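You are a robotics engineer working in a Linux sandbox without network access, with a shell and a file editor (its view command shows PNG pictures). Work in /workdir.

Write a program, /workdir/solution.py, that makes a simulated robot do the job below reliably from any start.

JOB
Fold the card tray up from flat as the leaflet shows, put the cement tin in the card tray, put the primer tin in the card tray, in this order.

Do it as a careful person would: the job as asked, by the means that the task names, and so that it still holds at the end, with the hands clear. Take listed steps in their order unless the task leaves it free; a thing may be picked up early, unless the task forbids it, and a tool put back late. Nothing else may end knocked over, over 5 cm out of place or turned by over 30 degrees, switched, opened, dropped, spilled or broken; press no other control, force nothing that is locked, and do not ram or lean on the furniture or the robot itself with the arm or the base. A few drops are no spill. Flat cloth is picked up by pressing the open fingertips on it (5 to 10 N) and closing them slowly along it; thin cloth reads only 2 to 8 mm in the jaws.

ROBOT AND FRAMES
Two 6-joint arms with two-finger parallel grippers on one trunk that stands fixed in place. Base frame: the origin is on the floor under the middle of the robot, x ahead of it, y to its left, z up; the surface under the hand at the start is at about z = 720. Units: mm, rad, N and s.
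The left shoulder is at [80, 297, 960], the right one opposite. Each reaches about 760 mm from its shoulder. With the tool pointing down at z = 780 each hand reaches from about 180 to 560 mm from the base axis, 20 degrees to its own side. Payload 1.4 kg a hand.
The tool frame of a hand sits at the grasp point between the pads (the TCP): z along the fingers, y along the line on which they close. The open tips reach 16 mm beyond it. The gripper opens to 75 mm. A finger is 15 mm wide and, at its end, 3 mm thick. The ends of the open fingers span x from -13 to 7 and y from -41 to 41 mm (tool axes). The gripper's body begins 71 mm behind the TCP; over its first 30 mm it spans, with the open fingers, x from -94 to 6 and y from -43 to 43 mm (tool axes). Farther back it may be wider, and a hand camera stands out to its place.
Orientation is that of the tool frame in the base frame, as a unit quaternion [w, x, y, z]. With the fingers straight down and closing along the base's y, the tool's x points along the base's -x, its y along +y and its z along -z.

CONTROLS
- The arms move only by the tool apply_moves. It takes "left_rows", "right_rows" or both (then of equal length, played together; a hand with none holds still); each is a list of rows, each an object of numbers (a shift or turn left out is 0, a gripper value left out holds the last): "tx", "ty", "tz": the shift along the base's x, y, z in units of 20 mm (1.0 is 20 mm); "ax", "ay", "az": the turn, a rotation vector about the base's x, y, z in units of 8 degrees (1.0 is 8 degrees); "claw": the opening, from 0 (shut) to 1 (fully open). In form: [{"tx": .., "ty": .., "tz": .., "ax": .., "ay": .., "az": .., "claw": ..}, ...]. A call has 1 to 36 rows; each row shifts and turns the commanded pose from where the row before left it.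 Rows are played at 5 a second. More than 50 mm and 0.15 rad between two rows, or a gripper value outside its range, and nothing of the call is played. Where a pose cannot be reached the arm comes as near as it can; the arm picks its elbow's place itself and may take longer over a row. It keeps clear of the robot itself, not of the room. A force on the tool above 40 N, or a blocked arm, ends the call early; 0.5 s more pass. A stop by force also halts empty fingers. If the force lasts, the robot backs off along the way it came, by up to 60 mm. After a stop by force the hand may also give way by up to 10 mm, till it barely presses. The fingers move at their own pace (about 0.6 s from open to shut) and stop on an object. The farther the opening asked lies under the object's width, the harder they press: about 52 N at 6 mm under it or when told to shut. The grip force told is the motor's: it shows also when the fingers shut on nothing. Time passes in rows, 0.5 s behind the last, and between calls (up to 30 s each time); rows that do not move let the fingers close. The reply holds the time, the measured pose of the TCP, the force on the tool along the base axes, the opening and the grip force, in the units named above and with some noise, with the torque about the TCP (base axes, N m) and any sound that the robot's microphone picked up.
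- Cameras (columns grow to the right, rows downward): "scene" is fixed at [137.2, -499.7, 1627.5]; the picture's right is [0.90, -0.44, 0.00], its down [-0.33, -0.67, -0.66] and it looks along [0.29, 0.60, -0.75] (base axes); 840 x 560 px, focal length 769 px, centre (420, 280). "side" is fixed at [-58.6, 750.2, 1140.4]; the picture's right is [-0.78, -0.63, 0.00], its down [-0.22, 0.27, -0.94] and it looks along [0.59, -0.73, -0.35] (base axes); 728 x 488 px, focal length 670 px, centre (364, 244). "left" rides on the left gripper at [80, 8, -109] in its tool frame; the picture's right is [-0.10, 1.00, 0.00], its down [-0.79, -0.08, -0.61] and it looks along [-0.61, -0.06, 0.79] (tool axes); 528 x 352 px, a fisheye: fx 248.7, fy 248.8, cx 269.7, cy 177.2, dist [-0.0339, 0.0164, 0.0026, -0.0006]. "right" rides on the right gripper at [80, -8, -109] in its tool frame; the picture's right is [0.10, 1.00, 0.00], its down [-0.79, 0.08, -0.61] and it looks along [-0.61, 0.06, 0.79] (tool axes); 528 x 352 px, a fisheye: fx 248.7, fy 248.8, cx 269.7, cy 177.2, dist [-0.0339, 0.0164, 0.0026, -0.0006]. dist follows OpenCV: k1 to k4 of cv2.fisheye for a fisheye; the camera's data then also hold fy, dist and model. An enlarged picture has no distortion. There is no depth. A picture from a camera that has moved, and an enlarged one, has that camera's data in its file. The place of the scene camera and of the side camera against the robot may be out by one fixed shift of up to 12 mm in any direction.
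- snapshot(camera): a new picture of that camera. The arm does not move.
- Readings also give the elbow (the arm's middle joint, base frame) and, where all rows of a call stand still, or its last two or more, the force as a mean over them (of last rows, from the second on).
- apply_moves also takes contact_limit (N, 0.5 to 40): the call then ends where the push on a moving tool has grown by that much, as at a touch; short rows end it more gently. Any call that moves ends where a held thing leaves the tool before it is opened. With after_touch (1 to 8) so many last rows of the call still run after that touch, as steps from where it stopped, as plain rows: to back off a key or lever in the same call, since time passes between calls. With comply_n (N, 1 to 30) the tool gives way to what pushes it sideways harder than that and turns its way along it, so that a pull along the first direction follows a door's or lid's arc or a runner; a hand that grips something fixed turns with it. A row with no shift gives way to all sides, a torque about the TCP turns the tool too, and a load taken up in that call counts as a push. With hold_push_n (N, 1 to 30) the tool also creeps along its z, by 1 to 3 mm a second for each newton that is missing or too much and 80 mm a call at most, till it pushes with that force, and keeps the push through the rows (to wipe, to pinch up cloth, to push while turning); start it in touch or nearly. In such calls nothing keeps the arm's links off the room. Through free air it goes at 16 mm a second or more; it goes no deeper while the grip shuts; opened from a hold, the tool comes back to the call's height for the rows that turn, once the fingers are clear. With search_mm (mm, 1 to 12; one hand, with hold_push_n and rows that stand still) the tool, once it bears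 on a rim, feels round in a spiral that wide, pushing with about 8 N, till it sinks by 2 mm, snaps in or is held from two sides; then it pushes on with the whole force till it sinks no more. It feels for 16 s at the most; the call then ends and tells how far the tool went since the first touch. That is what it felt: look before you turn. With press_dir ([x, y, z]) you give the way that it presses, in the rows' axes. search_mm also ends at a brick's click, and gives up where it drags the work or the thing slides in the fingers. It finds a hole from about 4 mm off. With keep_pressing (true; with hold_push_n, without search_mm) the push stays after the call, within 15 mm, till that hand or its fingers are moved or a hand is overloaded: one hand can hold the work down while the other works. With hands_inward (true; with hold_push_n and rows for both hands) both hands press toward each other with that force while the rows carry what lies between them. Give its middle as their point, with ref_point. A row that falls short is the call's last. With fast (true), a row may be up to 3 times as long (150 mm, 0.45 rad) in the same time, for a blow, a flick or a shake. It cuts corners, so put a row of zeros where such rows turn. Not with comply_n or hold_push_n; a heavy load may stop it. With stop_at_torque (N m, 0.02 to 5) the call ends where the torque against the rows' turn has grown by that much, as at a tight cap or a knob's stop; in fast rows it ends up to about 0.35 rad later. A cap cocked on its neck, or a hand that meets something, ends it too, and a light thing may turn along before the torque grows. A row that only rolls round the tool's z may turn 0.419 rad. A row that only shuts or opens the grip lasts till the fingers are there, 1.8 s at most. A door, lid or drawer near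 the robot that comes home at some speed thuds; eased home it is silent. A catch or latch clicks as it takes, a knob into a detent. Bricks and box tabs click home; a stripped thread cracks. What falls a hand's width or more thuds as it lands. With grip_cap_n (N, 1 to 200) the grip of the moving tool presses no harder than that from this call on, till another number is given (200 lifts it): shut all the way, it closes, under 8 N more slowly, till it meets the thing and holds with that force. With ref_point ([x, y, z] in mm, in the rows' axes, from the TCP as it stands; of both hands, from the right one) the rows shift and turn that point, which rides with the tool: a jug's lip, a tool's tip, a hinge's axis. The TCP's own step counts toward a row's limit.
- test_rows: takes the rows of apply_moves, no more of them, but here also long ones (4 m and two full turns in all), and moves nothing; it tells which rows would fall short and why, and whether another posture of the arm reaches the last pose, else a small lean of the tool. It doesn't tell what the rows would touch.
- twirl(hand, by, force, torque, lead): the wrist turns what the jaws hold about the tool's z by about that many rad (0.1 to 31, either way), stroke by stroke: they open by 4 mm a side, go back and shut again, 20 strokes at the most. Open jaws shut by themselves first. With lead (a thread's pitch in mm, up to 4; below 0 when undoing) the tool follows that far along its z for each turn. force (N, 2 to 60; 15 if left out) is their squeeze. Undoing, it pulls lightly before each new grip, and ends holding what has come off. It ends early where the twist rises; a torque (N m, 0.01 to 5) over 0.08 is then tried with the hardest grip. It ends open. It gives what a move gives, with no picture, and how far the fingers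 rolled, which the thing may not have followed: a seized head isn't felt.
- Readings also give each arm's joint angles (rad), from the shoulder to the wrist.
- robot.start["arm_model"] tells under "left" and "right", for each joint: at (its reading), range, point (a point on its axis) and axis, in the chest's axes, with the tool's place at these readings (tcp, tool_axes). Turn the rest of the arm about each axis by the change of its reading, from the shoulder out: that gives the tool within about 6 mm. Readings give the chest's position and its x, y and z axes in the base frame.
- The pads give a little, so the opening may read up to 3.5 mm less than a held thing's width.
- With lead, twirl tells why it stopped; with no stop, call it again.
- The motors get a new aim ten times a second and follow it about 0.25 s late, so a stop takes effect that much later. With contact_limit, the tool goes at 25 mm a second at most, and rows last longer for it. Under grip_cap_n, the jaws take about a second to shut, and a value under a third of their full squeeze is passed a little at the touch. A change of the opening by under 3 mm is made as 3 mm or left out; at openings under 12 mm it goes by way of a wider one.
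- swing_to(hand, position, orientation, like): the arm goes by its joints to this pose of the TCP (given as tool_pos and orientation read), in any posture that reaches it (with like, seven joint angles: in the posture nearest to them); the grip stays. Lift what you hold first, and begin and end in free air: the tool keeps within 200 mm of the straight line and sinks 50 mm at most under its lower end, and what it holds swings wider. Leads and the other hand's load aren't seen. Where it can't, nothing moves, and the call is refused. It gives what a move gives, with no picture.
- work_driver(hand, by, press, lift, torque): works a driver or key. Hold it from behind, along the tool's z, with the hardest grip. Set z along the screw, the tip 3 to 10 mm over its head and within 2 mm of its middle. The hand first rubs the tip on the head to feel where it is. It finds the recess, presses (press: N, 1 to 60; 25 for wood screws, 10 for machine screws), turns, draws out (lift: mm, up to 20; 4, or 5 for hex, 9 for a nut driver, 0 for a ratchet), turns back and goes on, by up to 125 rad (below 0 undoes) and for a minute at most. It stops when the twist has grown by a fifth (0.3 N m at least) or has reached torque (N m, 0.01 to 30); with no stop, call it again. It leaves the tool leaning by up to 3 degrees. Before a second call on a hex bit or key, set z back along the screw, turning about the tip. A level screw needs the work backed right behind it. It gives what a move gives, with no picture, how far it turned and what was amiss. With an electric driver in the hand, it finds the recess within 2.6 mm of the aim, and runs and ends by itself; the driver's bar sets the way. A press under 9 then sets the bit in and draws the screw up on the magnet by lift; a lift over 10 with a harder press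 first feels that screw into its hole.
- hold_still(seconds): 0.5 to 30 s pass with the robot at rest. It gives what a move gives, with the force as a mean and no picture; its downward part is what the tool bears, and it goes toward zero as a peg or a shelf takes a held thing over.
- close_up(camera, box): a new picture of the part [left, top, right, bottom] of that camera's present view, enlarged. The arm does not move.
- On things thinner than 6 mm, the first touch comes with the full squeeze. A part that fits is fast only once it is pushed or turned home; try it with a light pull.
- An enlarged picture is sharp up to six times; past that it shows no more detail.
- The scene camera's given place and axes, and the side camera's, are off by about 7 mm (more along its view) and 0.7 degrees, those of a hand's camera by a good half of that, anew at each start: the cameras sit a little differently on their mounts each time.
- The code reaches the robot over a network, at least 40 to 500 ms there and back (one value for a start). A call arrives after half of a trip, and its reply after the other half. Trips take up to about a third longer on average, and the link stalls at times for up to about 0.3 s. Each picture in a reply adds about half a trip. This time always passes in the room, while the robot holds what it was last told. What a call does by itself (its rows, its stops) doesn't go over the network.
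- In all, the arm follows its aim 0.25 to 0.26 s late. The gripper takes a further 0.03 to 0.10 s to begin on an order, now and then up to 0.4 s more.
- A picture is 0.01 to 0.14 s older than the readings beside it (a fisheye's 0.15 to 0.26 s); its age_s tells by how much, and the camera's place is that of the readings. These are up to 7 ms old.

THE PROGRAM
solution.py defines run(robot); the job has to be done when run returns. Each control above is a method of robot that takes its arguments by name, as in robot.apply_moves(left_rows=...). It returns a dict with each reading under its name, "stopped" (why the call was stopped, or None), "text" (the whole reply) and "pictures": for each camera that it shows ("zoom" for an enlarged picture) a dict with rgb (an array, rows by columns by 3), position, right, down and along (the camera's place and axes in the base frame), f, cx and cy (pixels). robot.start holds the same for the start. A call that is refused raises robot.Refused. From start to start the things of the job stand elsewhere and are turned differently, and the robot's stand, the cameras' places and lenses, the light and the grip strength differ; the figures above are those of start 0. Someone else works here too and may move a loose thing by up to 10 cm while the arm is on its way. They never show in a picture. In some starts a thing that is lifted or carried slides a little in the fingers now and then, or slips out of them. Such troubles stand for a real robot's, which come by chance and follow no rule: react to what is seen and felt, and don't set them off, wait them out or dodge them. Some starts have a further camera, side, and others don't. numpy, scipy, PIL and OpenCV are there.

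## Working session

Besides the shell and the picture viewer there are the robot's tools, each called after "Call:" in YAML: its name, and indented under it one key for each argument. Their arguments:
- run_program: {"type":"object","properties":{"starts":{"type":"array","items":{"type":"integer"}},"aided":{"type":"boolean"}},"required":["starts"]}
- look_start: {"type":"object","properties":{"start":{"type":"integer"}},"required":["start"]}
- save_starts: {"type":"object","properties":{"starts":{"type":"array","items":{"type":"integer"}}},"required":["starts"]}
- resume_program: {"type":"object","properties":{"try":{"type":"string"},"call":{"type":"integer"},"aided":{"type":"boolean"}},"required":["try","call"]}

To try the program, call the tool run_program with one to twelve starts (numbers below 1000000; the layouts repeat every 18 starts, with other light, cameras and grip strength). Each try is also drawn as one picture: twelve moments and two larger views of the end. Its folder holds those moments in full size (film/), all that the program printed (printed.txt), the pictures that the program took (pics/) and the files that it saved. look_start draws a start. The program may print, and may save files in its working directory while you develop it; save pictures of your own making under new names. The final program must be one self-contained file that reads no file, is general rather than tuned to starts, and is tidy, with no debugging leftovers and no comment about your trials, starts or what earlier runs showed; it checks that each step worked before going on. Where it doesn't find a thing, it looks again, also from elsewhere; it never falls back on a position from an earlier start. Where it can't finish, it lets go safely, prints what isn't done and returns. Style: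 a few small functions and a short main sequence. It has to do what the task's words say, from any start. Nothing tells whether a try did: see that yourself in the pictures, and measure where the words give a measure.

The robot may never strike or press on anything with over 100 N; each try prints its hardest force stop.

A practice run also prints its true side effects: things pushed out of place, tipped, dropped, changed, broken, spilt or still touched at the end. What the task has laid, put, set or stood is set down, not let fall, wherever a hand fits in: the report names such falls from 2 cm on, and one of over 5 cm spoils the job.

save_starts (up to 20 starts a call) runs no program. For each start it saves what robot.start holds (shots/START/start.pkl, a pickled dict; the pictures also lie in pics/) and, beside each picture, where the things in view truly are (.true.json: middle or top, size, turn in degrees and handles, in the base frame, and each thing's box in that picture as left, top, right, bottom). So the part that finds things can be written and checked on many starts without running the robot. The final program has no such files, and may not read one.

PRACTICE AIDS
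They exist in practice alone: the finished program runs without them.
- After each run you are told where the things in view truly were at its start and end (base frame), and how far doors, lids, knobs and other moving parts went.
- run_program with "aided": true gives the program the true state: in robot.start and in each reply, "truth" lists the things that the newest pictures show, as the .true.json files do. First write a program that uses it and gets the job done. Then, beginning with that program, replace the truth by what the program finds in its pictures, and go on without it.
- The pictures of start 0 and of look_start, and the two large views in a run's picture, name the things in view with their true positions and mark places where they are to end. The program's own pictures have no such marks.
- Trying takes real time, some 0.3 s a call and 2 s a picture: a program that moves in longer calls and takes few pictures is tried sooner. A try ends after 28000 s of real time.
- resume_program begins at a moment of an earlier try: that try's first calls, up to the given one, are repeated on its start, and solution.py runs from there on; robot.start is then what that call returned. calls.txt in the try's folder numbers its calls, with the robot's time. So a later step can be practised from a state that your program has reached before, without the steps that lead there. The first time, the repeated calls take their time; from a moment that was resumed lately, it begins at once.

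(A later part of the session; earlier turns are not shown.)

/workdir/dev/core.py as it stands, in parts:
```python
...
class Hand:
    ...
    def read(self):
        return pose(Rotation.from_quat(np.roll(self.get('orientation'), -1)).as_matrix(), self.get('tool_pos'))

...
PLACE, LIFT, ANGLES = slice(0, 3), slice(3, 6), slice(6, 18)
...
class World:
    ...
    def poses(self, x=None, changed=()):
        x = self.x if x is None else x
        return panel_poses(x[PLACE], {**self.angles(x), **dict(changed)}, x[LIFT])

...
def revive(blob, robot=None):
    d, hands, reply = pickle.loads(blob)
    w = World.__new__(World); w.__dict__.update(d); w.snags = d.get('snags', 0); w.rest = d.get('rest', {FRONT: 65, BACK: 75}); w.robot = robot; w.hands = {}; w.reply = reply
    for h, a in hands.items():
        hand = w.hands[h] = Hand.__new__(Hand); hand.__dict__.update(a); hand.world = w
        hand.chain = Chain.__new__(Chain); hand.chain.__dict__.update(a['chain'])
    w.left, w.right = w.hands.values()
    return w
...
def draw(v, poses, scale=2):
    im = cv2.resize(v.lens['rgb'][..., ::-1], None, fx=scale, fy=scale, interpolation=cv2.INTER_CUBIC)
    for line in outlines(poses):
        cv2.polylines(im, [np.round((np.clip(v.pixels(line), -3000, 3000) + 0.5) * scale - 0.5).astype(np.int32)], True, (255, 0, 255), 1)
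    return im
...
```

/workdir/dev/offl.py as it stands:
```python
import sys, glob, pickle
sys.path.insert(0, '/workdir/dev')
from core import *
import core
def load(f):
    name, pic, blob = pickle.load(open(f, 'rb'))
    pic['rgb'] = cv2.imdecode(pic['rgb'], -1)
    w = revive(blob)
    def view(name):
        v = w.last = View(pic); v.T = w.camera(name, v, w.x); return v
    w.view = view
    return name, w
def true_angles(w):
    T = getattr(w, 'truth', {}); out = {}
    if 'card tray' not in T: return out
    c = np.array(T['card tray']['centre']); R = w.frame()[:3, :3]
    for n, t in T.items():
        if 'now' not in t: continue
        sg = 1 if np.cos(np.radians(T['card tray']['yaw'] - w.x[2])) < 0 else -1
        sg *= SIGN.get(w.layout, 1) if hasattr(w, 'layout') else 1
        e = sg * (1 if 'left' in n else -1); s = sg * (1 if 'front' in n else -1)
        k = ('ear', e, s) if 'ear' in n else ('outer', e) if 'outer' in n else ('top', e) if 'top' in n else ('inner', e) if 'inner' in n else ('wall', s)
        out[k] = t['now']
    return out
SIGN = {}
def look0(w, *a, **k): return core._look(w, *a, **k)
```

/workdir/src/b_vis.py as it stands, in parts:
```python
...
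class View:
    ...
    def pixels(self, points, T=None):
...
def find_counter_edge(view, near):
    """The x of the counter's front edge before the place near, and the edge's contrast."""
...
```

Call:
run_program:
  starts: [20,21,24,30,33,25,28,29]
  aided: true

```text
start 20: the program ran to its end; ended at 651 s after 496 calls; force stops 0; side effects: none; picture: runs/065_start20/film.png
truly, at the start (base frame, mm): card tray middle [470.0, 183.0, 721.0], turned -90.0 degrees; cement tin middle [418.0, -167.0, 764.0], turned -148.0 degrees; card tray inside top [474.0, 183.0, 723.0], turned -90.0 degrees; primer tin middle [472.0, -251.0, 764.0], turned -148.0 degrees; blue t-shirt middle [514.0, -506.0, 765.0], its own corners (two of the hem, then the upper outer ends) [[613.0, -550.0, 722.0], [580.0, -531.0, 721.0], [610.0, -466.0, 750.0], [611.0, -481.0, 724.0]], the middle of its top edge [455.0, -484.0, 798.0], 12% lying open; card tray front wall middle [395.0, 183.0, 721.0], turned to -0.0 degrees (shut 90.0, open 0.0); card tray left front ear middle [396.0, 310.0, 721.0], turned to 0.0 degrees (shut 90.0, open 0.0); card tray right front ear middle [396.0, 56.0, 721.0], turned to 0.0 degrees (shut 90.0, open 0.0); card tray left outer wall middle [470.0, 315.0, 721.0], turned to 0.0 degrees (shut 90.0, open 0.0); card tray left wall top middle [470.0, 343.0, 721.0], turned to -0.0 degrees (shut 90.0, open 0.0); card tray right outer wall middle [471.0, 50.0, 721.0], turned to 0.0 degrees (shut 90.0, open 0.0); card tray back wall middle [546.0, 183.0, 721.0], turned to -0.0 degrees (shut 90.0, open 0.0); card tray left inner wall middle [470.0, 369.0, 721.0], turned to -0.0 degrees (shut 90.0, open 0.0); card tray right wall top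 middle [471.0, 23.0, 721.0], turned to -0.0 degrees (shut 90.0, open 0.0); card tray left back ear middle [544.0, 310.0, 721.0], turned to 0.0 degrees (shut 90.0, open 0.0); card tray right inner wall middle [471.0, -3.0, 721.0], turned to -0.0 degrees (shut 90.0, open 0.0)
truly, at the end (base frame, mm): card tray middle [374.0, 189.0, 721.0], turned -79.0 degrees; cement tin middle [369.0, 212.0, 758.0], turned -107.0 degrees; card tray inside top [378.0, 189.0, 723.0], turned -79.0 degrees; primer tin middle [382.0, 129.0, 758.0], turned -102.0 degrees; card tray left wall top middle [354.0, 292.0, 769.0], turned to 92.5 degrees (shut 90.0, open 0.0); card tray left outer wall middle [354.0, 295.0, 746.0], turned to 89.4 degrees (shut 90.0, open 0.0); tin board middle [445.0, -209.0, 724.0], turned -148.0 degrees; card tray left inner wall middle [355.0, 288.0, 746.0], turned to 86.6 degrees (shut 90.0, open 0.0); card tray right wall top middle [393.0, 85.0, 769.0], turned to 91.3 degrees (shut 90.0, open 0.0); card tray right outer wall middle [393.0, 82.0, 746.0], turned to 89.4 degrees (shut 90.0, open 0.0); card tray right inner wall middle [392.0, 89.0, 746.0], turned to 87.8 degrees (shut 90.0, open 0.0); card tray right back ear middle [422.0, 91.0, 744.0], turned to 89.4 degrees (shut 90.0, open 0.0); card tray back wall middle [424.0, 198.0, 746.0], turned to 89.7 degrees (shut 90.0, open 0.0); card tray front wall middle [323.0, 179.0, 746.0], turned to 89.4 degrees (shut 90.0, open 0.0)
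truly, parts that move: card tray front wall turns from 90 (shut) to 0 (open) degrees: -0 at the start, -0 to 139.6 on the way, 89.4 at the end; card tray left front ear turns from 90 (shut) to 0 (open) degrees: 0 at the start, -8.3 to 154.2 on the way, 89.4 at the end; card tray right front ear turns from 90 (shut) to 0 (open) degrees: 0 at the start, -4.4 to 153.6 on the way, 89.4 at the end; card tray left outer wall turns from 90 (shut) to 0 (open) degrees: 0 at the start, 0 to 90.6 on the way, 89.4 at the end; card tray left wall top turns from 90 (shut) to 0 (open) degrees: -0 at the start, -0 to 99.7 on the way, 92.5 at the end; card tray right outer wall turns from 90 (shut) to 0 (open) degrees: 0 at the start, -1.4 to 90.7 on the way, 89.4 at the end; card tray back wall turns from 90 (shut) to 0 (open) degrees: -0 at the start, -0 to 127.6 on the way, 89.7 at the end; card tray left inner wall turns from 90 (shut) to 0 (open) degrees: -0 at the start, -0 to 99.3 on the way, 86.6 at the end

start 21: the program ran to its end; ended at 673 s after 496 calls; force stops 0; side effects: none; picture: runs/065_start21/film.png
truly, at the start (base frame, mm): card tray middle [515.0, 175.0, 721.0], turned -96.0 degrees; cement tin middle [521.0, -180.0, 764.0], turned 138.0 degrees; card tray inside top [519.0, 175.0, 723.0], turned -96.0 degrees; primer tin middle [453.0, -254.0, 764.0], turned 138.0 degrees; card tray left front ear middle [454.0, 309.0, 721.0], turned to 0.0 degrees (shut 90.0, open 0.0); blue t-shirt middle [563.0, -506.0, 765.0], its own corners (two of the hem, then the upper outer ends) [[663.0, -550.0, 722.0], [630.0, -531.0, 721.0], [660.0, -466.0, 750.0], [660.0, -481.0, 724.0]], the middle of its top edge [505.0, -484.0, 798.0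], 12% lying open; card tray left inner wall middle [534.0, 360.0, 721.0], turned to -0.0 degrees (shut 90.0, open 0.0); card tray left wall top middle [531.0, 334.0, 721.0], turned to -0.0 degrees (shut 90.0, open 0.0); card tray left outer wall middle [528.0, 307.0, 721.0], turned to 0.0 degrees (shut 90.0, open 0.0); card tray front wall middle [440.0, 183.0, 721.0], turned to -0.0 degrees (shut 90.0, open 0.0); tin board middle [487.0, -217.0, 724.0], turned 138.0 degrees
truly, at the end (base frame, mm): card tray middle [415.0, 191.0, 721.0], turned -80.0 degrees; cement tin middle [409.0, 216.0, 758.0], turned 179.0 degrees; card tray inside top [419.0, 191.0, 723.0], turned -80.0 degrees; primer tin middle [426.0, 136.0, 758.0], turned -178.0 degrees; card tray left wall top middle [396.0, 294.0, 769.0], turned to 93.1 degrees (shut 90.0, open 0.0); card tray left outer wall middle [396.0, 298.0, 746.0], turned to 89.4 degrees (shut 90.0, open 0.0); card tray left front ear middle [367.0, 289.0, 744.0], turned to 89.4 degrees (shut 90.0, open 0.0); card tray left inner wall middle [397.0, 290.0, 746.0], turned to 86.0 degrees (shut 90.0, open 0.0); tin board middle [487.0, -217.0, 724.0], turned 138.0 degrees; card tray right wall top middle [433.0, 87.0, 769.0], turned to 91.8 degrees (shut 90.0, open 0.0); card tray right outer wall middle [434.0, 84.0, 746.0], turned to 89.4 degrees (shut 90.0, open 0.0); card tray right inner wall middle [433.0, 91.0, 746.0], turned to 87.4 degrees (shut 90.0, open 0.0); card tray right back ear middle [463.0, 92.0, 744.0], turned to 89.4 degrees (shut 90.0, open 0.0); card tray front wall middle [364.0, 182.0, 746.0], turned to 89.4 degrees (shut 90.0, open 0.0); card tray back wall middle [466.0, 200.0, 746.0], turned to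 89.4 degrees (shut 90.0, open 0.0)
truly, parts that move: card tray left front ear turns from 90 (shut) to 0 (open) degrees: 0 at the start, -6.4 to 151.5 on the way, 89.4 at the end; card tray left inner wall turns from 90 (shut) to 0 (open) degrees: -0 at the start, -0 to 99.1 on the way, 86 at the end; card tray left wall top turns from 90 (shut) to 0 (open) degrees: -0 at the start, -0.1 to 99.8 on the way, 93.1 at the end; card tray left outer wall turns from 90 (shut) to 0 (open) degrees: 0 at the start, 0 to 90.6 on the way, 89.4 at the end; card tray front wall turns from 90 (shut) to 0 (open) degrees: -0 at the start, -0 to 139.4 on the way, 89.4 at the end; card tray right front ear turns from 90 (shut) to 0 (open) degrees: 0 at the start, -3.9 to 151.3 on the way, 89.4 at the end; card tray right outer wall turns from 90 (shut) to 0 (open) degrees: 0 at the start, -2 to 90.7 on the way, 89.4 at the end; card tray left back ear turns from 90 (shut) to 0 (open) degrees: 0 at the start, -0.2 to 152.6 on the way, 89.4 at the end

start 24: the program ran to its end; ended at 803 s after 509 calls; force stops 0; side effects: none; picture: runs/065_start24/film.png
truly, at the start (base frame, mm): card tray middle [444.0, 86.0, 721.0], turned -84.0 degrees; cement tin middle [438.0, -319.0, 764.0], turned 29.0 degrees; card tray inside top [448.0, 87.0, 723.0], turned -84.0 degrees; primer tin middle [389.0, -232.0, 764.0], turned 29.0 degrees; card tray front wall middle [369.0, 78.0, 721.0], turned to -0.0 degrees (shut 90.0, open 0.0); card tray left front ear middle [357.0, 205.0, 721.0], turned to 0.0 degrees (shut 90.0, open 0.0); card tray left outer wall middle [430.0, 218.0, 721.0], turned to 0.0 degrees (shut 90.0, open 0.0); card tray left wall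 top middle [427.0, 245.0, 721.0], turned to -0.0 degrees (shut 90.0, open 0.0); card tray left inner wall middle [424.0, 272.0, 721.0], turned to -0.0 degrees (shut 90.0, open 0.0); tin board middle [413.0, -275.0, 724.0], turned 29.0 degrees; card tray back wall middle [519.0, 94.0, 721.0], turned to -0.0 degrees (shut 90.0, open 0.0); card tray left back ear middle [504.0, 221.0, 721.0], turned to 0.0 degrees (shut 90.0, open 0.0); card tray right front ear middle [384.0, -48.0, 721.0], turned to 0.0 degrees (shut 90.0, open 0.0); card tray right inner wall middle [464.0, -99.0, 721.0], turned to -0.0 degrees (shut 90.0, open 0.0); card tray right wall top middle [461.0, -73.0, 721.0], turned to -0.0 degrees (shut 90.0, open 0.0); card tray right outer wall middle [458.0, -45.0, 721.0], turned to 0.0 degrees (shut 90.0, open 0.0)
truly, at the end (base frame, mm): card tray middle [349.0, 195.0, 721.0], turned -79.0 degrees; cement tin middle [344.0, 224.0, 758.0], turned 95.0 degrees; card tray inside top [353.0, 196.0, 723.0], turned -79.0 degrees; primer tin middle [361.0, 141.0, 758.0], turned 74.0 degrees; card tray left wall top middle [329.0, 299.0, 769.0], turned to 92.3 degrees (shut 90.0, open 0.0); card tray left outer wall middle [329.0, 302.0, 746.0], turned to 89.4 degrees (shut 90.0, open 0.0); card tray left back ear middle [359.0, 304.0, 744.0], turned to 89.4 degrees (shut 90.0, open 0.0); card tray left inner wall middle [330.0, 295.0, 746.0], turned to 86.9 degrees (shut 90.0, open 0.0); card tray left front ear middle [300.0, 293.0, 744.0], turned to 89.4 degrees (shut 90.0, open 0.0); tin board middle [413.0, -275.0, 724.0], turned 29.0 degrees; card tray right wall top middle [368.0, 92.0, 769.0], turned to 91.5 degrees (shut 90.0, open 0.0); card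 tray right front ear middle [339.0, 87.0, 744.0], turned to 89.4 degrees (shut 90.0, open 0.0); card tray right outer wall middle [369.0, 89.0, 746.0], turned to 89.4 degrees (shut 90.0, open 0.0); card tray right inner wall middle [368.0, 96.0, 746.0], turned to 87.7 degrees (shut 90.0, open 0.0); card tray right back ear middle [398.0, 98.0, 744.0], turned to 89.4 degrees (shut 90.0, open 0.0); card tray back wall middle [400.0, 205.0, 746.0], turned to 89.4 degrees (shut 90.0, open 0.0)
truly, parts that move: card tray front wall turns from 90 (shut) to 0 (open) degrees: -0 at the start, -0 to 139.3 on the way, 89.3 at the end; card tray left front ear turns from 90 (shut) to 0 (open) degrees: 0 at the start, -6.5 to 154.1 on the way, 89.4 at the end; card tray left outer wall turns from 90 (shut) to 0 (open) degrees: 0 at the start, 0 to 90.6 on the way, 89.4 at the end; card tray left wall top turns from 90 (shut) to 0 (open) degrees: -0 at the start, -0.2 to 99.7 on the way, 92.3 at the end; card tray left inner wall turns from 90 (shut) to 0 (open) degrees: -0 at the start, -0 to 110.8 on the way, 86.9 at the end; card tray back wall turns from 90 (shut) to 0 (open) degrees: -0 at the start, -0 to 124.8 on the way, 89.4 at the end; card tray left back ear turns from 90 (shut) to 0 (open) degrees: 0 at the start, -0.5 to 152.8 on the way, 89.4 at the end; card tray right front ear turns from 90 (shut) to 0 (open) degrees: 0 at the start, -3.9 to 154.9 on the way, 89.4 at the end

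start 30: the program ran to its end; ended at 787 s after 530 calls; force stops 0; side effects: none; picture: runs/065_start30/film.png
truly, at the start (base frame, mm): card tray middle [483.0, 283.0, 721.0], turned -82.0 degrees; cement tin middle [483.0, -102.0, 764.0], turned -25.0 degrees; card tray inside top [487.0, 284.0, 723.0], turned -82.0 degrees; primer tin middle [526.0, -12.0, 764.0], turned -25.0 degrees; blue t-shirt middle [513.0, -356.0, 765.0], its own corners (two of the hem, then the upper outer ends) [[613.0, -400.0, 722.0], [580.0, -381.0, 721.0], [610.0, -316.0, 750.0], [610.0, -331.0, 724.0]], the middle of its top edge [455.0, -334.0, 798.0], 12% lying open; card tray front wall middle [408.0, 272.0, 721.0], turned to -0.0 degrees (shut 90.0, open 0.0); card tray right front ear middle [428.0, 147.0, 721.0], turned to 0.0 degrees (shut 90.0, open 0.0); card tray left front ear middle [391.0, 398.0, 721.0], turned to 0.0 degrees (shut 90.0, open 0.0); card tray right outer wall middle [502.0, 152.0, 721.0], turned to 0.0 degrees (shut 90.0, open 0.0); card tray left outer wall middle [464.0, 414.0, 721.0], turned to 0.0 degrees (shut 90.0, open 0.0); card tray right wall top middle [506.0, 125.0, 721.0], turned to -0.0 degrees (shut 90.0, open 0.0); card tray left wall top middle [460.0, 441.0, 721.0], turned to -0.0 degrees (shut 90.0, open 0.0); card tray right inner wall middle [510.0, 99.0, 721.0], turned to -0.0 degrees (shut 90.0, open 0.0); card tray back wall middle [558.0, 294.0, 721.0], turned to -0.0 degrees (shut 90.0, open 0.0); card tray left inner wall middle [456.0, 468.0, 721.0], turned to -0.0 degrees (shut 90.0, open 0.0); card tray right back ear middle [575.0, 168.0, 721.0], turned to 0.0 degrees (shut 90.0, open 0.0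)
truly, at the end (base frame, mm): card tray middle [370.0, 185.0, 721.0], turned -80.0 degrees; cement tin middle [364.0, 208.0, 758.0], turned 9.0 degrees; card tray inside top [374.0, 186.0, 723.0], turned -80.0 degrees; primer tin middle [381.0, 129.0, 758.0], turned -3.0 degrees; card tray left wall top middle [351.0, 288.0, 769.0], turned to 92.7 degrees (shut 90.0, open 0.0); card tray left outer wall middle [351.0, 292.0, 746.0], turned to 89.4 degrees (shut 90.0, open 0.0); card tray left back ear middle [380.0, 294.0, 744.0], turned to 89.4 degrees (shut 90.0, open 0.0); card tray left inner wall middle [352.0, 284.0, 746.0], turned to 86.4 degrees (shut 90.0, open 0.0); card tray left front ear middle [322.0, 283.0, 744.0], turned to 89.4 degrees (shut 90.0, open 0.0); card tray right wall top middle [390.0, 81.0, 769.0], turned to 91.6 degrees (shut 90.0, open 0.0); tin board middle [504.0, -57.0, 724.0], turned -25.0 degrees; card tray right front ear middle [360.0, 76.0, 744.0], turned to 89.4 degrees (shut 90.0, open 0.0); card tray right outer wall middle [390.0, 78.0, 746.0], turned to 89.4 degrees (shut 90.0, open 0.0); card tray right inner wall middle [389.0, 85.0, 746.0], turned to 87.6 degrees (shut 90.0, open 0.0); card tray right back ear middle [419.0, 87.0, 744.0], turned to 89.4 degrees (shut 90.0, open 0.0); blue t-shirt middle [513.0, -356.0, 765.0], its own corners (two of the hem, then the upper outer ends) [[613.0, -400.0, 722.0], [580.0, -381.0, 721.0], [610.0, -316.0, 750.0], [610.0, -331.0, 724.0]], the middle of its top edge [455.0, -334.0, 798.0], 12% lying open
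truly, parts that move: card tray front wall turns from 90 (shut) to 0 (open) degrees: -0 at the start, -0 to 139.3 on the way, 89.4 at the end; card tray right front ear turns from 90 (shut) to 0 (open) degrees: 0 at the start, -4.2 to 144.8 on the way, 89.4 at the end; card tray left front ear turns from 90 (shut) to 0 (open) degrees: 0 at the start, -6.5 to 151.7 on the way, 89.4 at the end; card tray right outer wall turns from 90 (shut) to 0 (open) degrees: 0 at the start, -1.2 to 90.6 on the way, 89.4 at the end; card tray left outer wall turns from 90 (shut) to 0 (open) degrees: 0 at the start, 0 to 90.6 on the way, 89.4 at the end; card tray right wall top turns from 90 (shut) to 0 (open) degrees: -0 at the start, -0 to 99.5 on the way, 91.6 at the end; card tray left wall top turns from 90 (shut) to 0 (open) degrees: -0 at the start, -0 to 99.6 on the way, 92.7 at the end; card tray right inner wall turns from 90 (shut) to 0 (open) degrees: -0 at the start, -0 to 110.9 on the way, 87.6 at the end

start 33: the program ran to its end; ended at 128 s after 76 calls; force stops 0; side effects: none; picture: runs/065_start33/film.png
truly, at the start (base frame, mm): card tray middle [382.0, 384.0, 721.0], turned 106.0 degrees; cement tin middle [346.0, -28.0, 764.0], turned -100.0 degrees; card tray inside top [378.0, 383.0, 723.0], turned 106.0 degrees; primer tin middle [445.0, -45.0, 764.0], turned -100.0 degrees; blue t-shirt middle [463.0, -356.0, 765.0], its own corners (two of the hem, then the upper outer ends) [[563.0, -400.0, 722.0], [530.0, -381.0, 721.0], [560.0, -316.0, 750.0], [560.0, -331.0, 724.0]], the middle of its top edge [405.0, -334.0, 798.0], 12% lying open; card tray back wall middle [309.0, 363.0, 721.0], turned to -0.0 degrees (shut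 90.0, open 0.0); card tray right back ear middle [276.0, 486.0, 721.0], turned to 0.0 degrees (shut 90.0, open 0.0); card tray right outer wall middle [346.0, 511.0, 721.0], turned to 0.0 degrees (shut 90.0, open 0.0); card tray right wall top middle [339.0, 538.0, 721.0], turned to -0.0 degrees (shut 90.0, open 0.0); card tray front wall middle [455.0, 404.0, 721.0], turned to -0.0 degrees (shut 90.0, open 0.0); card tray right front ear middle [419.0, 526.0, 721.0], turned to 0.0 degrees (shut 90.0, open 0.0); card tray right inner wall middle [332.0, 563.0, 721.0], turned to -0.0 degrees (shut 90.0, open 0.0); card tray left back ear middle [344.0, 242.0, 721.0], turned to 0.0 degrees (shut 90.0, open 0.0); card tray left outer wall middle [417.0, 256.0, 721.0], turned to 0.0 degrees (shut 90.0, open 0.0); card tray left wall top middle [424.0, 230.0, 721.0], turned to -0.0 degrees (shut 90.0, open 0.0); card tray left front ear middle [487.0, 281.0, 721.0], turned to 0.0 degrees (shut 90.0, open 0.0)
truly, at the end (base frame, mm): card tray middle [-160.0, 480.0, 2.0], turned 61.0 degrees; cement tin middle [346.0, -28.0, 764.0], turned -100.0 degrees; card tray inside top [-156.0, 478.0, 0.0], turned 61.0 degrees; primer tin middle [445.0, -45.0, 764.0], turned -100.0 degrees; tin board middle [395.0, -36.0, 724.0], turned -100.0 degrees; blue t-shirt middle [463.0, -356.0, 765.0], its own corners (two of the hem, then the upper outer ends) [[563.0, -400.0, 722.0], [530.0, -381.0, 721.0], [560.0, -316.0, 750.0], [560.0, -331.0, 724.0]], the middle of its top edge [405.0, -334.0, 798.0], 12% lying open; leaflet middle [643.0, 283.0, 853.0], turned -92.0 degrees
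truly, parts that move: card tray back wall turns from 90 (shut) to 0 (open) degrees: -0 at the start, -0 to -0 on the way, 0 at the end; card tray right back ear turns from 90 (shut) to 0 (open) degrees: 0 at the start, 0 to 0 on the way, 0 at the end; card tray right outer wall turns from 90 (shut) to 0 (open) degrees: 0 at the start, 0 to 0 on the way, 0 at the end; card tray right wall top turns from 90 (shut) to 0 (open) degrees: -0 at the start, -0 to -0 on the way, -0 at the end; card tray front wall turns from 90 (shut) to 0 (open) degrees: -0 at the start, -0 to -0 on the way, 0 at the end; card tray right front ear turns from 90 (shut) to 0 (open) degrees: 0 at the start, 0 to 0 on the way, 0 at the end; card tray right inner wall turns from 90 (shut) to 0 (open) degrees: -0 at the start, -0 to -0 on the way, -0 at the end; card tray left back ear turns from 90 (shut) to 0 (open) degrees: 0 at the start, 0 to 0.1 on the way, 0.1 at the end
fold_first_wall: the card is out of reach
fold_first_wall: the card is not where it was
fold_first_wall: the card is not where it was
fold_first_wall: the card is not where it was
fold_first_wall: the card is out of reach
fold_first_wall FAILED call 76 128s

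start 25: the program ran to its end; ended at 831 s after 544 calls; force stops 0; side effects: none; picture: runs/065_start25/film.png
truly, at the start (base frame, mm): card tray middle [465.0, 178.0, 721.0], turned -77.0 degrees; cement tin middle [504.0, -233.0, 764.0], turned 73.0 degrees; card tray inside top [468.0, 179.0, 723.0], turned -77.0 degrees; primer tin middle [408.0, -203.0, 764.0], turned 73.0 degrees; card tray front wall middle [391.0, 161.0, 721.0], turned to -0.0 degrees (shut 90.0, open 0.0); card tray left front ear middle [363.0, 285.0, 721.0], turned to 0.0 degrees (shut 90.0, open 0.0); card tray left outer wall middle [434.0, 307.0, 721.0], turned to 0.0 degrees (shut 90.0, open 0.0); card tray left wall top middle [428.0, 334.0, 721.0], turned to -0.0 degrees (shut 90.0, open 0.0); card tray left inner wall middle [421.0, 360.0, 721.0], turned to -0.0 degrees (shut 90.0, open 0.0); card tray left back ear middle [507.0, 319.0, 721.0], turned to 0.0 degrees (shut 90.0, open 0.0); card tray back wall middle [538.0, 196.0, 721.0], turned to -0.0 degrees (shut 90.0, open 0.0); card tray right front ear middle [422.0, 38.0, 721.0], turned to 0.0 degrees (shut 90.0, open 0.0); card tray right outer wall middle [495.0, 49.0, 721.0], turned to 0.0 degrees (shut 90.0, open 0.0); card tray right back ear middle [566.0, 72.0, 721.0], turned to 0.0 degrees (shut 90.0, open 0.0); card tray right wall top middle [501.0, 23.0, 721.0], turned to -0.0 degrees (shut 90.0, open 0.0); blue t-shirt middle [513.0, -506.0, 765.0], its own corners (two of the hem, then the upper outer ends) [[613.0, -550.0, 722.0], [580.0, -531.0, 721.0], [610.0, -466.0, 750.0], [610.0, -481.0, 724.0]], the middle of its top edge [455.0, -484.0, 798.0], 12% lying open
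truly, at the end (base frame, mm): card tray middle [370.0, 188.0, 721.0], turned -81.0 degrees; cement tin middle [366.0, 218.0, 758.0], turned 124.0 degrees; card tray inside top [374.0, 189.0, 723.0], turned -81.0 degrees; primer tin middle [380.0, 135.0, 758.0], turned 111.0 degrees; card tray left wall top middle [353.0, 292.0, 769.0], turned to 91.4 degrees (shut 90.0, open 0.0); card tray left outer wall middle [353.0, 295.0, 746.0], turned to 89.4 degrees (shut 90.0, open 0.0); card tray left inner wall middle [354.0, 288.0, 746.0], turned to 87.7 degrees (shut 90.0, open 0.0); tin board middle [456.0, -218.0, 724.0], turned 73.0 degrees; card tray right wall top middle [387.0, 84.0, 769.0], turned to 91.1 degrees (shut 90.0, open 0.0); card tray right front ear middle [358.0, 80.0, 744.0], turned to 89.4 degrees (shut 90.0, open 0.0); card tray right outer wall middle [388.0, 81.0, 746.0], turned to 89.4 degrees (shut 90.0, open 0.0); card tray right inner wall middle [387.0, 88.0, 746.0], turned to 88.1 degrees (shut 90.0, open 0.0); card tray right back ear middle [416.0, 89.0, 744.0], turned to 89.4 degrees (shut 90.0, open 0.0); card tray back wall middle [421.0, 196.0, 746.0], turned to 89.8 degrees (shut 90.0, open 0.0); card tray front wall middle [319.0, 180.0, 746.0], turned to 89.4 degrees (shut 90.0, open 0.0)
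truly, parts that move: card tray front wall turns from 90 (shut) to 0 (open) degrees: -0 at the start, -0 to 139.1 on the way, 89.4 at the end; card tray left front ear turns from 90 (shut) to 0 (open) degrees: 0 at the start, -6.5 to 151.9 on the way, 89.4 at the end; card tray left outer wall turns from 90 (shut) to 0 (open) degrees: 0 at the start, -0.1 to 90.6 on the way, 89.4 at the end; card tray left wall top turns from 90 (shut) to 0 (open) degrees: -0 at the start, -0 to 99.7 on the way, 91.4 at the end; card tray left inner wall turns from 90 (shut) to 0 (open) degrees: -0 at the start, -0 to 112.1 on the way, 87.7 at the end; card tray left back ear turns from 90 (shut) to 0 (open) degrees: 0 at the start, 0 to 154.6 on the way, 89.4 at the end; card tray back wall turns from 90 (shut) to 0 (open) degrees: -0 at the start, -0 to 125.3 on the way, 89.8 at the end; card tray right front ear turns from 90 (shut) to 0 (open) degrees: 0 at the start, -3.8 to 152.5 on the way, 89.4 at the end

start 28: the program ran to its end; ended at 796 s after 513 calls; force stops 0; side effects: none; picture: runs/065_start28/film.png
truly, at the start (base frame, mm): card tray middle [383.0, 128.0, 721.0], turned -105.0 degrees; cement tin middle [565.0, -157.0, 764.0], turned 85.0 degrees; card tray inside top [387.0, 127.0, 723.0], turned -105.0 degrees; primer tin middle [466.0, -148.0, 764.0], turned 85.0 degrees; blue t-shirt middle [464.0, -506.0, 765.0], its own corners (two of the hem, then the upper outer ends) [[563.0, -550.0, 722.0], [530.0, -531.0, 721.0], [560.0, -466.0, 750.0], [561.0, -481.0, 724.0]], the middle of its top edge [405.0, -484.0, 798.0], 12% lying open; card tray front wall middle [309.0, 147.0, 721.0], turned to -0.0 degrees (shut 90.0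, open 0.0); card tray left front ear middle [343.0, 270.0, 721.0], turned to 0.0 degrees (shut 90.0, open 0.0); card tray left outer wall middle [416.0, 257.0, 721.0], turned to 0.0 degrees (shut 90.0, open 0.0); card tray right front ear middle [279.0, 24.0, 721.0], turned to 0.0 degrees (shut 90.0, open 0.0); card tray left wall top middle [423.0, 283.0, 721.0], turned to -0.0 degrees (shut 90.0, open 0.0); card tray back wall middle [456.0, 109.0, 721.0], turned to -0.0 degrees (shut 90.0, open 0.0); card tray right outer wall middle [349.0, 0.0, 721.0], turned to 0.0 degrees (shut 90.0, open 0.0); card tray left inner wall middle [429.0, 309.0, 721.0], turned to -0.0 degrees (shut 90.0, open 0.0); card tray left back ear middle [486.0, 233.0, 721.0], turned to 0.0 degrees (shut 90.0, open 0.0); card tray right wall top middle [343.0, -26.0, 721.0], turned to -0.0 degrees (shut 90.0, open 0.0); card tray right back ear middle [423.0, -13.0, 721.0], turned to 0.0 degrees (shut 90.0, open 0.0)
truly, at the end (base frame, mm): card tray middle [349.0, 191.0, 721.0], turned -80.0 degrees; cement tin middle [344.0, 217.0, 758.0], turned 120.0 degrees; card tray inside top [353.0, 191.0, 723.0], turned -80.0 degrees; primer tin middle [361.0, 139.0, 758.0], turned 120.0 degrees; card tray left wall top middle [330.0, 294.0, 769.0], turned to 92.0 degrees (shut 90.0, open 0.0); card tray left outer wall middle [330.0, 297.0, 746.0], turned to 89.4 degrees (shut 90.0, open 0.0); card tray left back ear middle [359.0, 299.0, 744.0], turned to 89.4 degrees (shut 90.0, open 0.0); card tray left inner wall middle [331.0, 290.0, 746.0], turned to 87.1 degrees (shut 90.0, open 0.0); card tray right wall top middle [369.0, 87.0, 769.0], turned to 91.9 degrees (shut 90.0, open 0.0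); tin board middle [516.0, -152.0, 724.0], turned 85.0 degrees; card tray right front ear middle [339.0, 82.0, 744.0], turned to 89.4 degrees (shut 90.0, open 0.0); card tray right outer wall middle [369.0, 84.0, 746.0], turned to 89.4 degrees (shut 90.0, open 0.0); card tray right inner wall middle [368.0, 91.0, 746.0], turned to 87.3 degrees (shut 90.0, open 0.0); card tray right back ear middle [398.0, 93.0, 744.0], turned to 89.4 degrees (shut 90.0, open 0.0); card tray back wall middle [400.0, 200.0, 746.0], turned to 89.6 degrees (shut 90.0, open 0.0); card tray front wall middle [299.0, 181.0, 746.0], turned to 89.3 degrees (shut 90.0, open 0.0)
truly, parts that move: card tray front wall turns from 90 (shut) to 0 (open) degrees: -0 at the start, -0 to 139.1 on the way, 89.3 at the end; card tray left front ear turns from 90 (shut) to 0 (open) degrees: 0 at the start, -5.5 to 154.1 on the way, 89.4 at the end; card tray left outer wall turns from 90 (shut) to 0 (open) degrees: 0 at the start, 0 to 90.6 on the way, 89.4 at the end; card tray right front ear turns from 90 (shut) to 0 (open) degrees: 0 at the start, -3.4 to 154.1 on the way, 89.4 at the end; card tray left wall top turns from 90 (shut) to 0 (open) degrees: -0 at the start, -0.1 to 99.7 on the way, 92 at the end; card tray back wall turns from 90 (shut) to 0 (open) degrees: -0 at the start, -0 to 124.7 on the way, 89.6 at the end; card tray right outer wall turns from 90 (shut) to 0 (open) degrees: 0 at the start, -1.1 to 90.6 on the way, 89.4 at the end; card tray left inner wall turns from 90 (shut) to 0 (open) degrees: -0 at the start, -0 to 111.1 on the way, 87.1 at the end

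start 29: the program ran to its end; ended at 731 s after 507 calls; force stops 0; side effects: none; picture: runs/065_start29/film.png
truly, at the start (base frame, mm): card tray middle [466.0, 311.0, 721.0], turned -99.0 degrees; cement tin middle [520.0, -46.0, 764.0], turned -71.0 degrees; card tray inside top [470.0, 310.0, 723.0], turned -99.0 degrees; primer tin middle [614.0, -14.0, 764.0], turned -71.0 degrees; blue t-shirt middle [513.0, -356.0, 765.0], its own corners (two of the hem, then the upper outer ends) [[613.0, -400.0, 722.0], [580.0, -381.0, 721.0], [610.0, -316.0, 750.0], [610.0, -331.0, 724.0]], the middle of its top edge [455.0, -334.0, 798.0], 12% lying open; card tray right front ear middle [373.0, 197.0, 721.0], turned to 0.0 degrees (shut 90.0, open 0.0); card tray front wall middle [391.0, 322.0, 721.0], turned to -0.0 degrees (shut 90.0, open 0.0); card tray right outer wall middle [446.0, 180.0, 721.0], turned to 0.0 degrees (shut 90.0, open 0.0); card tray right wall top middle [442.0, 153.0, 721.0], turned to -0.0 degrees (shut 90.0, open 0.0); card tray right inner wall middle [438.0, 127.0, 721.0], turned to -0.0 degrees (shut 90.0, open 0.0); card tray left front ear middle [412.0, 448.0, 721.0], turned to 0.0 degrees (shut 90.0, open 0.0); card tray right back ear middle [520.0, 174.0, 721.0], turned to 0.0 degrees (shut 90.0, open 0.0); card tray back wall middle [541.0, 299.0, 721.0], turned to -0.0 degrees (shut 90.0, open 0.0); card tray left outer wall middle [486.0, 442.0, 721.0], turned to 0.0 degrees (shut 90.0, open 0.0); card tray left wall top middle [490.0, 469.0, 721.0], turned to -0.0 degrees (shut 90.0, open 0.0); card tray left inner wall middle [494.0, 495.0, 721.0], turned to -0.0 degrees (shut 90.0, open 0.0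)
truly, at the end (base frame, mm): card tray middle [378.0, 189.0, 721.0], turned -78.0 degrees; cement tin middle [375.0, 222.0, 758.0], turned -40.0 degrees; card tray inside top [382.0, 190.0, 723.0], turned -78.0 degrees; primer tin middle [389.0, 139.0, 758.0], turned -44.0 degrees; card tray left wall top middle [357.0, 292.0, 769.0], turned to 92.1 degrees (shut 90.0, open 0.0); card tray left outer wall middle [357.0, 295.0, 746.0], turned to 89.4 degrees (shut 90.0, open 0.0); card tray left back ear middle [386.0, 298.0, 744.0], turned to 89.4 degrees (shut 90.0, open 0.0); card tray left inner wall middle [358.0, 288.0, 746.0], turned to 87.0 degrees (shut 90.0, open 0.0); card tray left front ear middle [328.0, 286.0, 744.0], turned to 89.4 degrees (shut 90.0, open 0.0); card tray right wall top middle [400.0, 86.0, 769.0], turned to 90.5 degrees (shut 90.0, open 0.0); card tray right front ear middle [370.0, 80.0, 744.0], turned to 89.4 degrees (shut 90.0, open 0.0); card tray right outer wall middle [400.0, 83.0, 746.0], turned to 89.4 degrees (shut 90.0, open 0.0); card tray right inner wall middle [399.0, 90.0, 746.0], turned to 88.6 degrees (shut 90.0, open 0.0); card tray right back ear middle [429.0, 92.0, 744.0], turned to 89.4 degrees (shut 90.0, open 0.0); blue t-shirt middle [513.0, -356.0, 765.0], its own corners (two of the hem, then the upper outer ends) [[613.0, -400.0, 722.0], [580.0, -381.0, 721.0], [610.0, -316.0, 750.0], [610.0, -331.0, 724.0]], the middle of its top edge [455.0, -334.0, 798.0], 12% lying open; tin board middle [567.0, -30.0, 724.0], turned -71.0 degrees
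truly, parts that move: card tray right front ear turns from 90 (shut) to 0 (open) degrees: 0 at the start, -3.8 to 149.7 on the way, 89.4 at the end; card tray front wall turns from 90 (shut) to 0 (open) degrees: -0 at the start, -0 to 139.1 on the way, 89.3 at the end; card tray right outer wall turns from 90 (shut) to 0 (open) degrees: 0 at the start, -1.3 to 90.7 on the way, 89.4 at the end; card tray right wall top turns from 90 (shut) to 0 (open) degrees: -0 at the start, -0 to 99.6 on the way, 90.5 at the end; card tray right inner wall turns from 90 (shut) to 0 (open) degrees: -0 at the start, -0 to 110.5 on the way, 88.6 at the end; card tray left front ear turns from 90 (shut) to 0 (open) degrees: 0 at the start, -6.1 to 153.2 on the way, 89.4 at the end; card tray right back ear turns from 90 (shut) to 0 (open) degrees: 0 at the start, 0 to 152.6 on the way, 89.4 at the end; card tray back wall turns from 90 (shut) to 0 (open) degrees: -0 at the start, -0 to 125.7 on the way, 89.4 at the end
```

```bash
cd /workdir; head -50 runs/065_start33/log.txt | cut -c1-170
```

```text
===== find_card
1 2s l 7 [75] -> [  9. 161. 181.] [ -0.   0. -57.] F [ 2. -0.  1.] o 75.0g0 
5 7s l 4 [75] -> [-77. 162. 180.] [ -0.  -0. -57.] F [1. 0. 0.] o 75.0g0 
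DONE find_card True call 8 7s [382 384 721] 106.0 t0 
===== fold_first_wall
9 13s l 9 [75] -> [ 1.  3. 64.] [  0.   0. -57.] F [-2. -1.  0.] o 75.0g0 
10 LOOK l  agree 0.99 cpu 0.2 [391.2 379.  105.7]  | true [382 384 721] 106.0 t0 
11 16s l 5  -> [-1. -1. 10.] [ -0.   0. -57.] F [-0. -1.  0.] o 75.0g0 
12 18s l 2  -> [ 0. -0.  8.] [  0.   0. -57.] F [-0. -0.  1.] o 75.0g0 
13 19s l 3  -> [-0. -1.  3.] [  0.  -0. -57.] F [0. 2. 4.] o 74.9g0 
14 21s l 2  -> [-0. -0.  2.] [  0.  -0. -57.] F [-4. -2. 12.] o 74.9g0 
15 28s l 33  -> [194. 175.  -7.] [  2.   3. -57.] F [-0. -1.  1.] o 75.0g0 
16 30s l 2  -> [ 43.  43. -17.] [ -0.   2. -57.] F [-0.  0.  2.] o 75.0g0 
17 32s l 4  -> [50. 46. 58.] [  1.   3. -57.] F [ 1. -0. -3.] o 75.0g0 
18 34s l 8 [75] -> [-15. -58. 177.] [  0.   0. -57.] F [-1.  0. -0.] o 75.0g0 
22 LOOK l  agree 0.99 cpu 0.2 [266.4 467.   96.3]  | true [258 468 721] 97.0 t0 
23 40s l 7 [75] -> [ 1. -2. 63.] [  0.  -0. -57.] F [-0.  1.  1.] o 75.0g0 
24 LOOK l  agree 0.99 cpu 0.2 [266.2 465.6  96.3]  | true [258 468 721] 97.0 t0 
25 43s l 5  -> [ 1. -1.  7.] [  0.  -0. -57.] F [ 0. -0.  1.] o 75.0g0 
26 44s l 2  -> [-1.  1.  6.] [  0.   0. -57.] F [ 1. -0.  0.] o 75.0g0 
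27 46s l 2  -> [0. 2. 2.] [  0.  -0. -57.] F [-2. -3.  4.] o 74.9g0 
28 47s l 2  -> [-1.  0.  2.] [  0.  -0. -57.] F [ 2.  0. 10.] o 74.9g0 
29 51s l 13  -> [38. 85. -6.] [ -0.   5. -57.] F [-1.  0. -1.] o 75.0g0 
   NOTE heard: thud
30 52s l 2  -> [  6.  19. -17.] [ -1.   3. -57.] F [-0. -0.  1.] o 75.0g0 
31 54s l 4  -> [ 9. 25. 60.] [ -0.   5. -57.] F [ 1.  1. -2.] o 75.0g0 
32 57s l 8 [75] -> [ -8. -84. 175.] [  0.   1. -57.] F [-1.  0. -1.] o 75.0g0 
36 LOOK l  agree 0.52 cpu 0.2 [100.  -35.  132.3]  | true [-160  480    2] 61.0 t180 
   stand clear <run_path>.Trouble: the card is out of reach
37 62s l 4 [75] -> [ 264. -489.  174.] [  1.   0. -57.] F [ 1.  1. -0.] o 75.0g0 
38 64s l 3  -> [ 223. -509.  219.] [  0.  -0. -57.] F [-6. -2. -2.] o 75.0g0 
39 65s r 4 [75] -> [-454.    1.  193.] [ -1.   0. -57.] F [-1. -1.  1.] o 75.0g0 
40 68s r 7  -> [-239.  -94.  218.] [  0.  -0. -57.] F [-0. -0. -2.] o 75.0g0 
41 72s l 14 [75] -> [ -26. -229.  180.] [  0.   0. -57.] F [ 1.  1. -0.] o 75.0g0 
45 LOOK l FAILED agree 0.25 cpu 0.2 [100.  160.  129.3]  | true [-160  480    2] 61.0 t180 
   stand clear <run_path>.Trouble: the card is not where it was
46 77s l 4 [75] -> [-163. -104.  178.] [  1.   0. -57.] F [ 2. -1.  0.] o 75.0g0 
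47 80s l 12  -> [  95. -373.  219.] [  0.  -1. -57.] F [-1. -0. -1.] o 75.0g0 
48 82s r 4 [75] -> [-386.   18.  218.] [  0.  -0. -57.] F [0. 1. 1.] o 75.0g0 
49 83s r 1  -> [-386.   18.  218.] [  0.  -0. -57.] F [-0.  0.  0.] o 75.0g0 
50 86s l 12 [75] -> [-119. -148.  177.] [  1.   0. -57.] F [ 2. -1.  1.] o 75.0g0 
54 LOOK l FAILED agree 0.26 cpu 0.2 [100.  195.  132.3]  | true [-160  480    2] 61.0 t180 
   stand clear <run_path>.Trouble: the card is not where it was
55 92s l 4 [75] -> [-152. -118.  176.] [  1.   0. -57.] F [ 0. -0.  0.] o 75.0g0 
56 95s l 10  -> [  49. -352.  216.] [  0.  -1. -57.] F [2. 1. 1.] o 75.0g0 
57 97s r 4 [75] -> [-410.   62.  218.] [  0.  -0. -57.] F [0. 1. 1.] o 75.0g0 
58 98s r 1  -> [-410.   63.  218.] [  0.   0. -57.] F [-3. -1. -2.] o 75.0g0 
59 101s l 11 [75] -> [-127. -140.  179.] [  0.   0. -57.] F [ 2. -0.  1.] o 75.0g0 
63 LOOK l FAILED agree 0.34 cpu 0.2 [695.  100.   99.3]  | true [-160  480    2] 61.0 t180 
   stand clear <run_path>.Trouble: the card is not where it was
```

View /workdir/runs/065_start33/film.png

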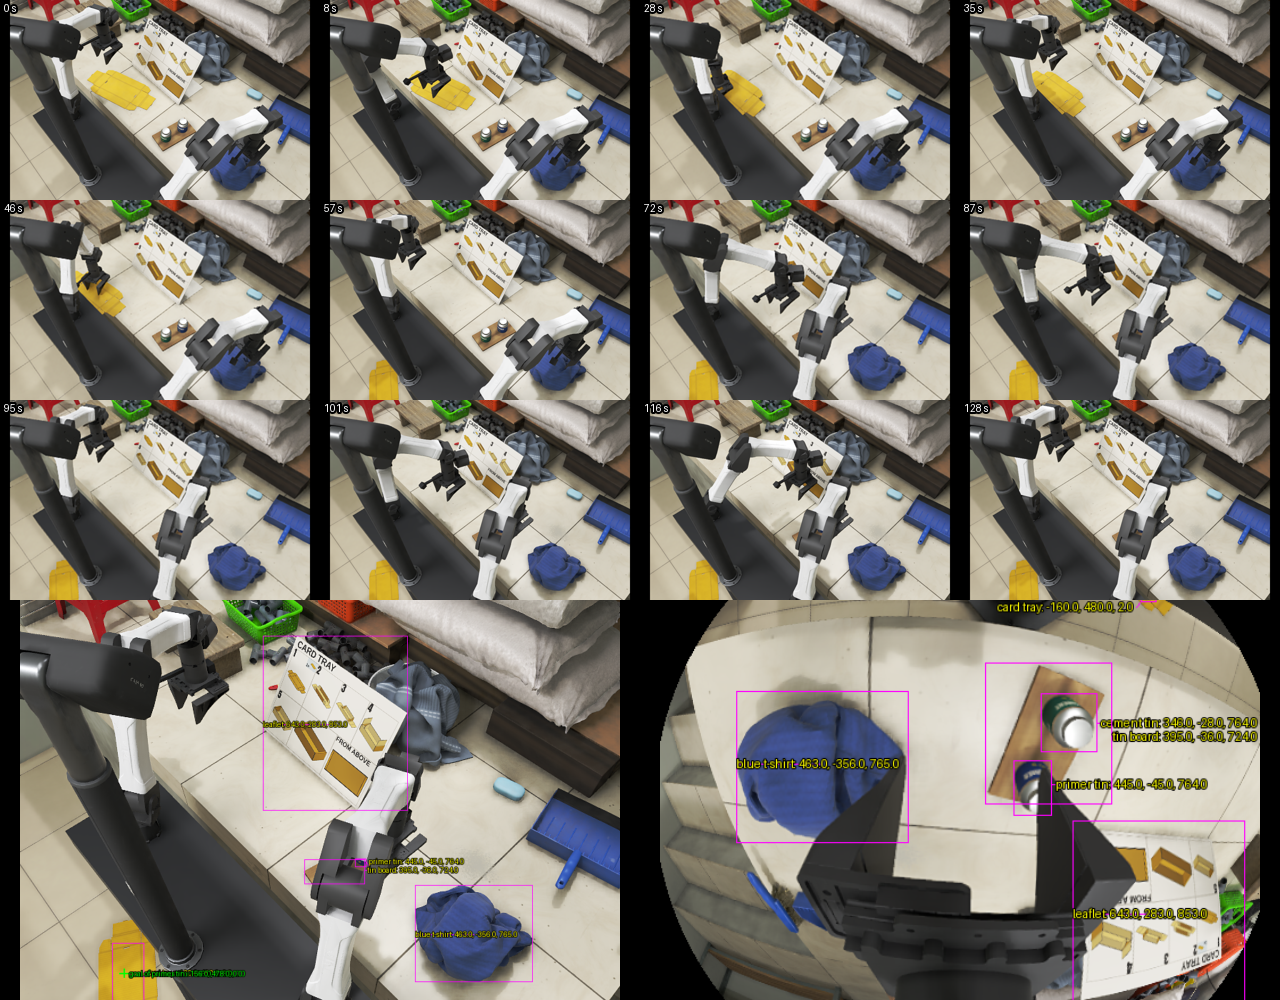

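```bash
cd /workdir && cat > /tmp/t2.py <<'EOF'
exec(open('/workdir/dev/offl.py').read())
import os; os.chdir('/tmp')
for d in sorted(glob.glob('/workdir/runs/06[15]_*') + glob.glob('/workdir/runs/057_*')):
    w = revive(open(d + '/ck1.pkl', 'rb').read()); t = w.truth['card tray']['centre']
    print(d[-12:], 'edge', round(w.edge, 1), 'in true terms', round(w.edge - w.x[0] + t[0], 1), w.x[:3], 'calls', w.n)
ims = []
for n in (4, 8):
    name, w = load(f'/workdir/runs/065_start33/v{n:03d}.pkl'); v = w.view(name)
    if n == 8: w2 = revive(open('/workdir/runs/065_start33/ck1.pkl', 'rb').read()); w.x = w2.x; v = w.view(name); print(find_counter_edge(v, w.x[PLACE]))
    im = draw(v, w.poses(), 1.5)
    if n == 8:
        for x in (w2.edge,):
            cv2.polylines(im, [np.round(v.pixels([(x, y, 720) for y in range(200, 570, 10)]) * 1.5).astype(np.int32)], False, (0, 0, 255), 1)
    ims.append(im)
cv2.imwrite('/tmp/m.png', np.hstack(ims))
EOF
python3 /tmp/t2.py
```

```text
s/057_start0 edge 342.9 in true terms 346.0 [534.9 235.9  81.8] calls 4
s/057_start1 edge 299.7 in true terms 295.0 [431.7 329.7  78.7] calls 4
s/057_start2 edge 301.9 in true terms 295.0 [476.9 179.1  89.7] calls 4
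s/057_start3 edge 348.6 in true terms 345.0 [518.6 169.1  84.3] calls 4
s/057_start4 edge 253.4 in true terms 246.0 [413.4 231.8 106.4] calls 4
s/057_start5 edge 246.0 in true terms 245.0 [394.  179.7  74.5] calls 4
s/061_start2 edge 301.9 in true terms 295.0 [476.9 179.1  89.7] calls 4
/061_start26 edge 282.5 in true terms 286.0 [444.5 214.8 111.5] calls 12
/061_start27 edge 246.8 in true terms 245.0 [388.8 290.1  64.1] calls 4
s/061_start3 edge 348.7 in true terms 345.0 [518.7 169.   84.3] calls 4
/061_start32 edge 247.3 in true terms 245.0 [379.3 129.   69.4] calls 4
/061_start34 edge 346.4 in true terms 345.0 [489.4 138.6 114.5] calls 4
/065_start20 edge 298.4 in true terms 295.0 [473.4 192.2  90.4] calls 4
/065_start21 edge 346.2 in true terms 344.0 [517.2 171.5  84.5] calls 4
/065_start24 edge 247.6 in true terms 246.0 [445.6  83.1  96. ] calls 4
/065_start25 edge 292.1 in true terms 296.0 [461.1 182.  103.3] calls 4
/065_start28 edge 246.8 in true terms 247.0 [382.8 124.1  75.5] calls 4
/065_start29 edge 292.6 in true terms 296.0 [462.5 316.3  80.7] calls 4
/065_start30 edge 293.9 in true terms 295.0 [481.9 291.6  98.1] calls 4
/065_start33 edge 172.8 in true terms 163.0 [391.8 379.  105.7] calls 8
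(np.float64(172.78186200689515), np.float32(1.2066576))
```

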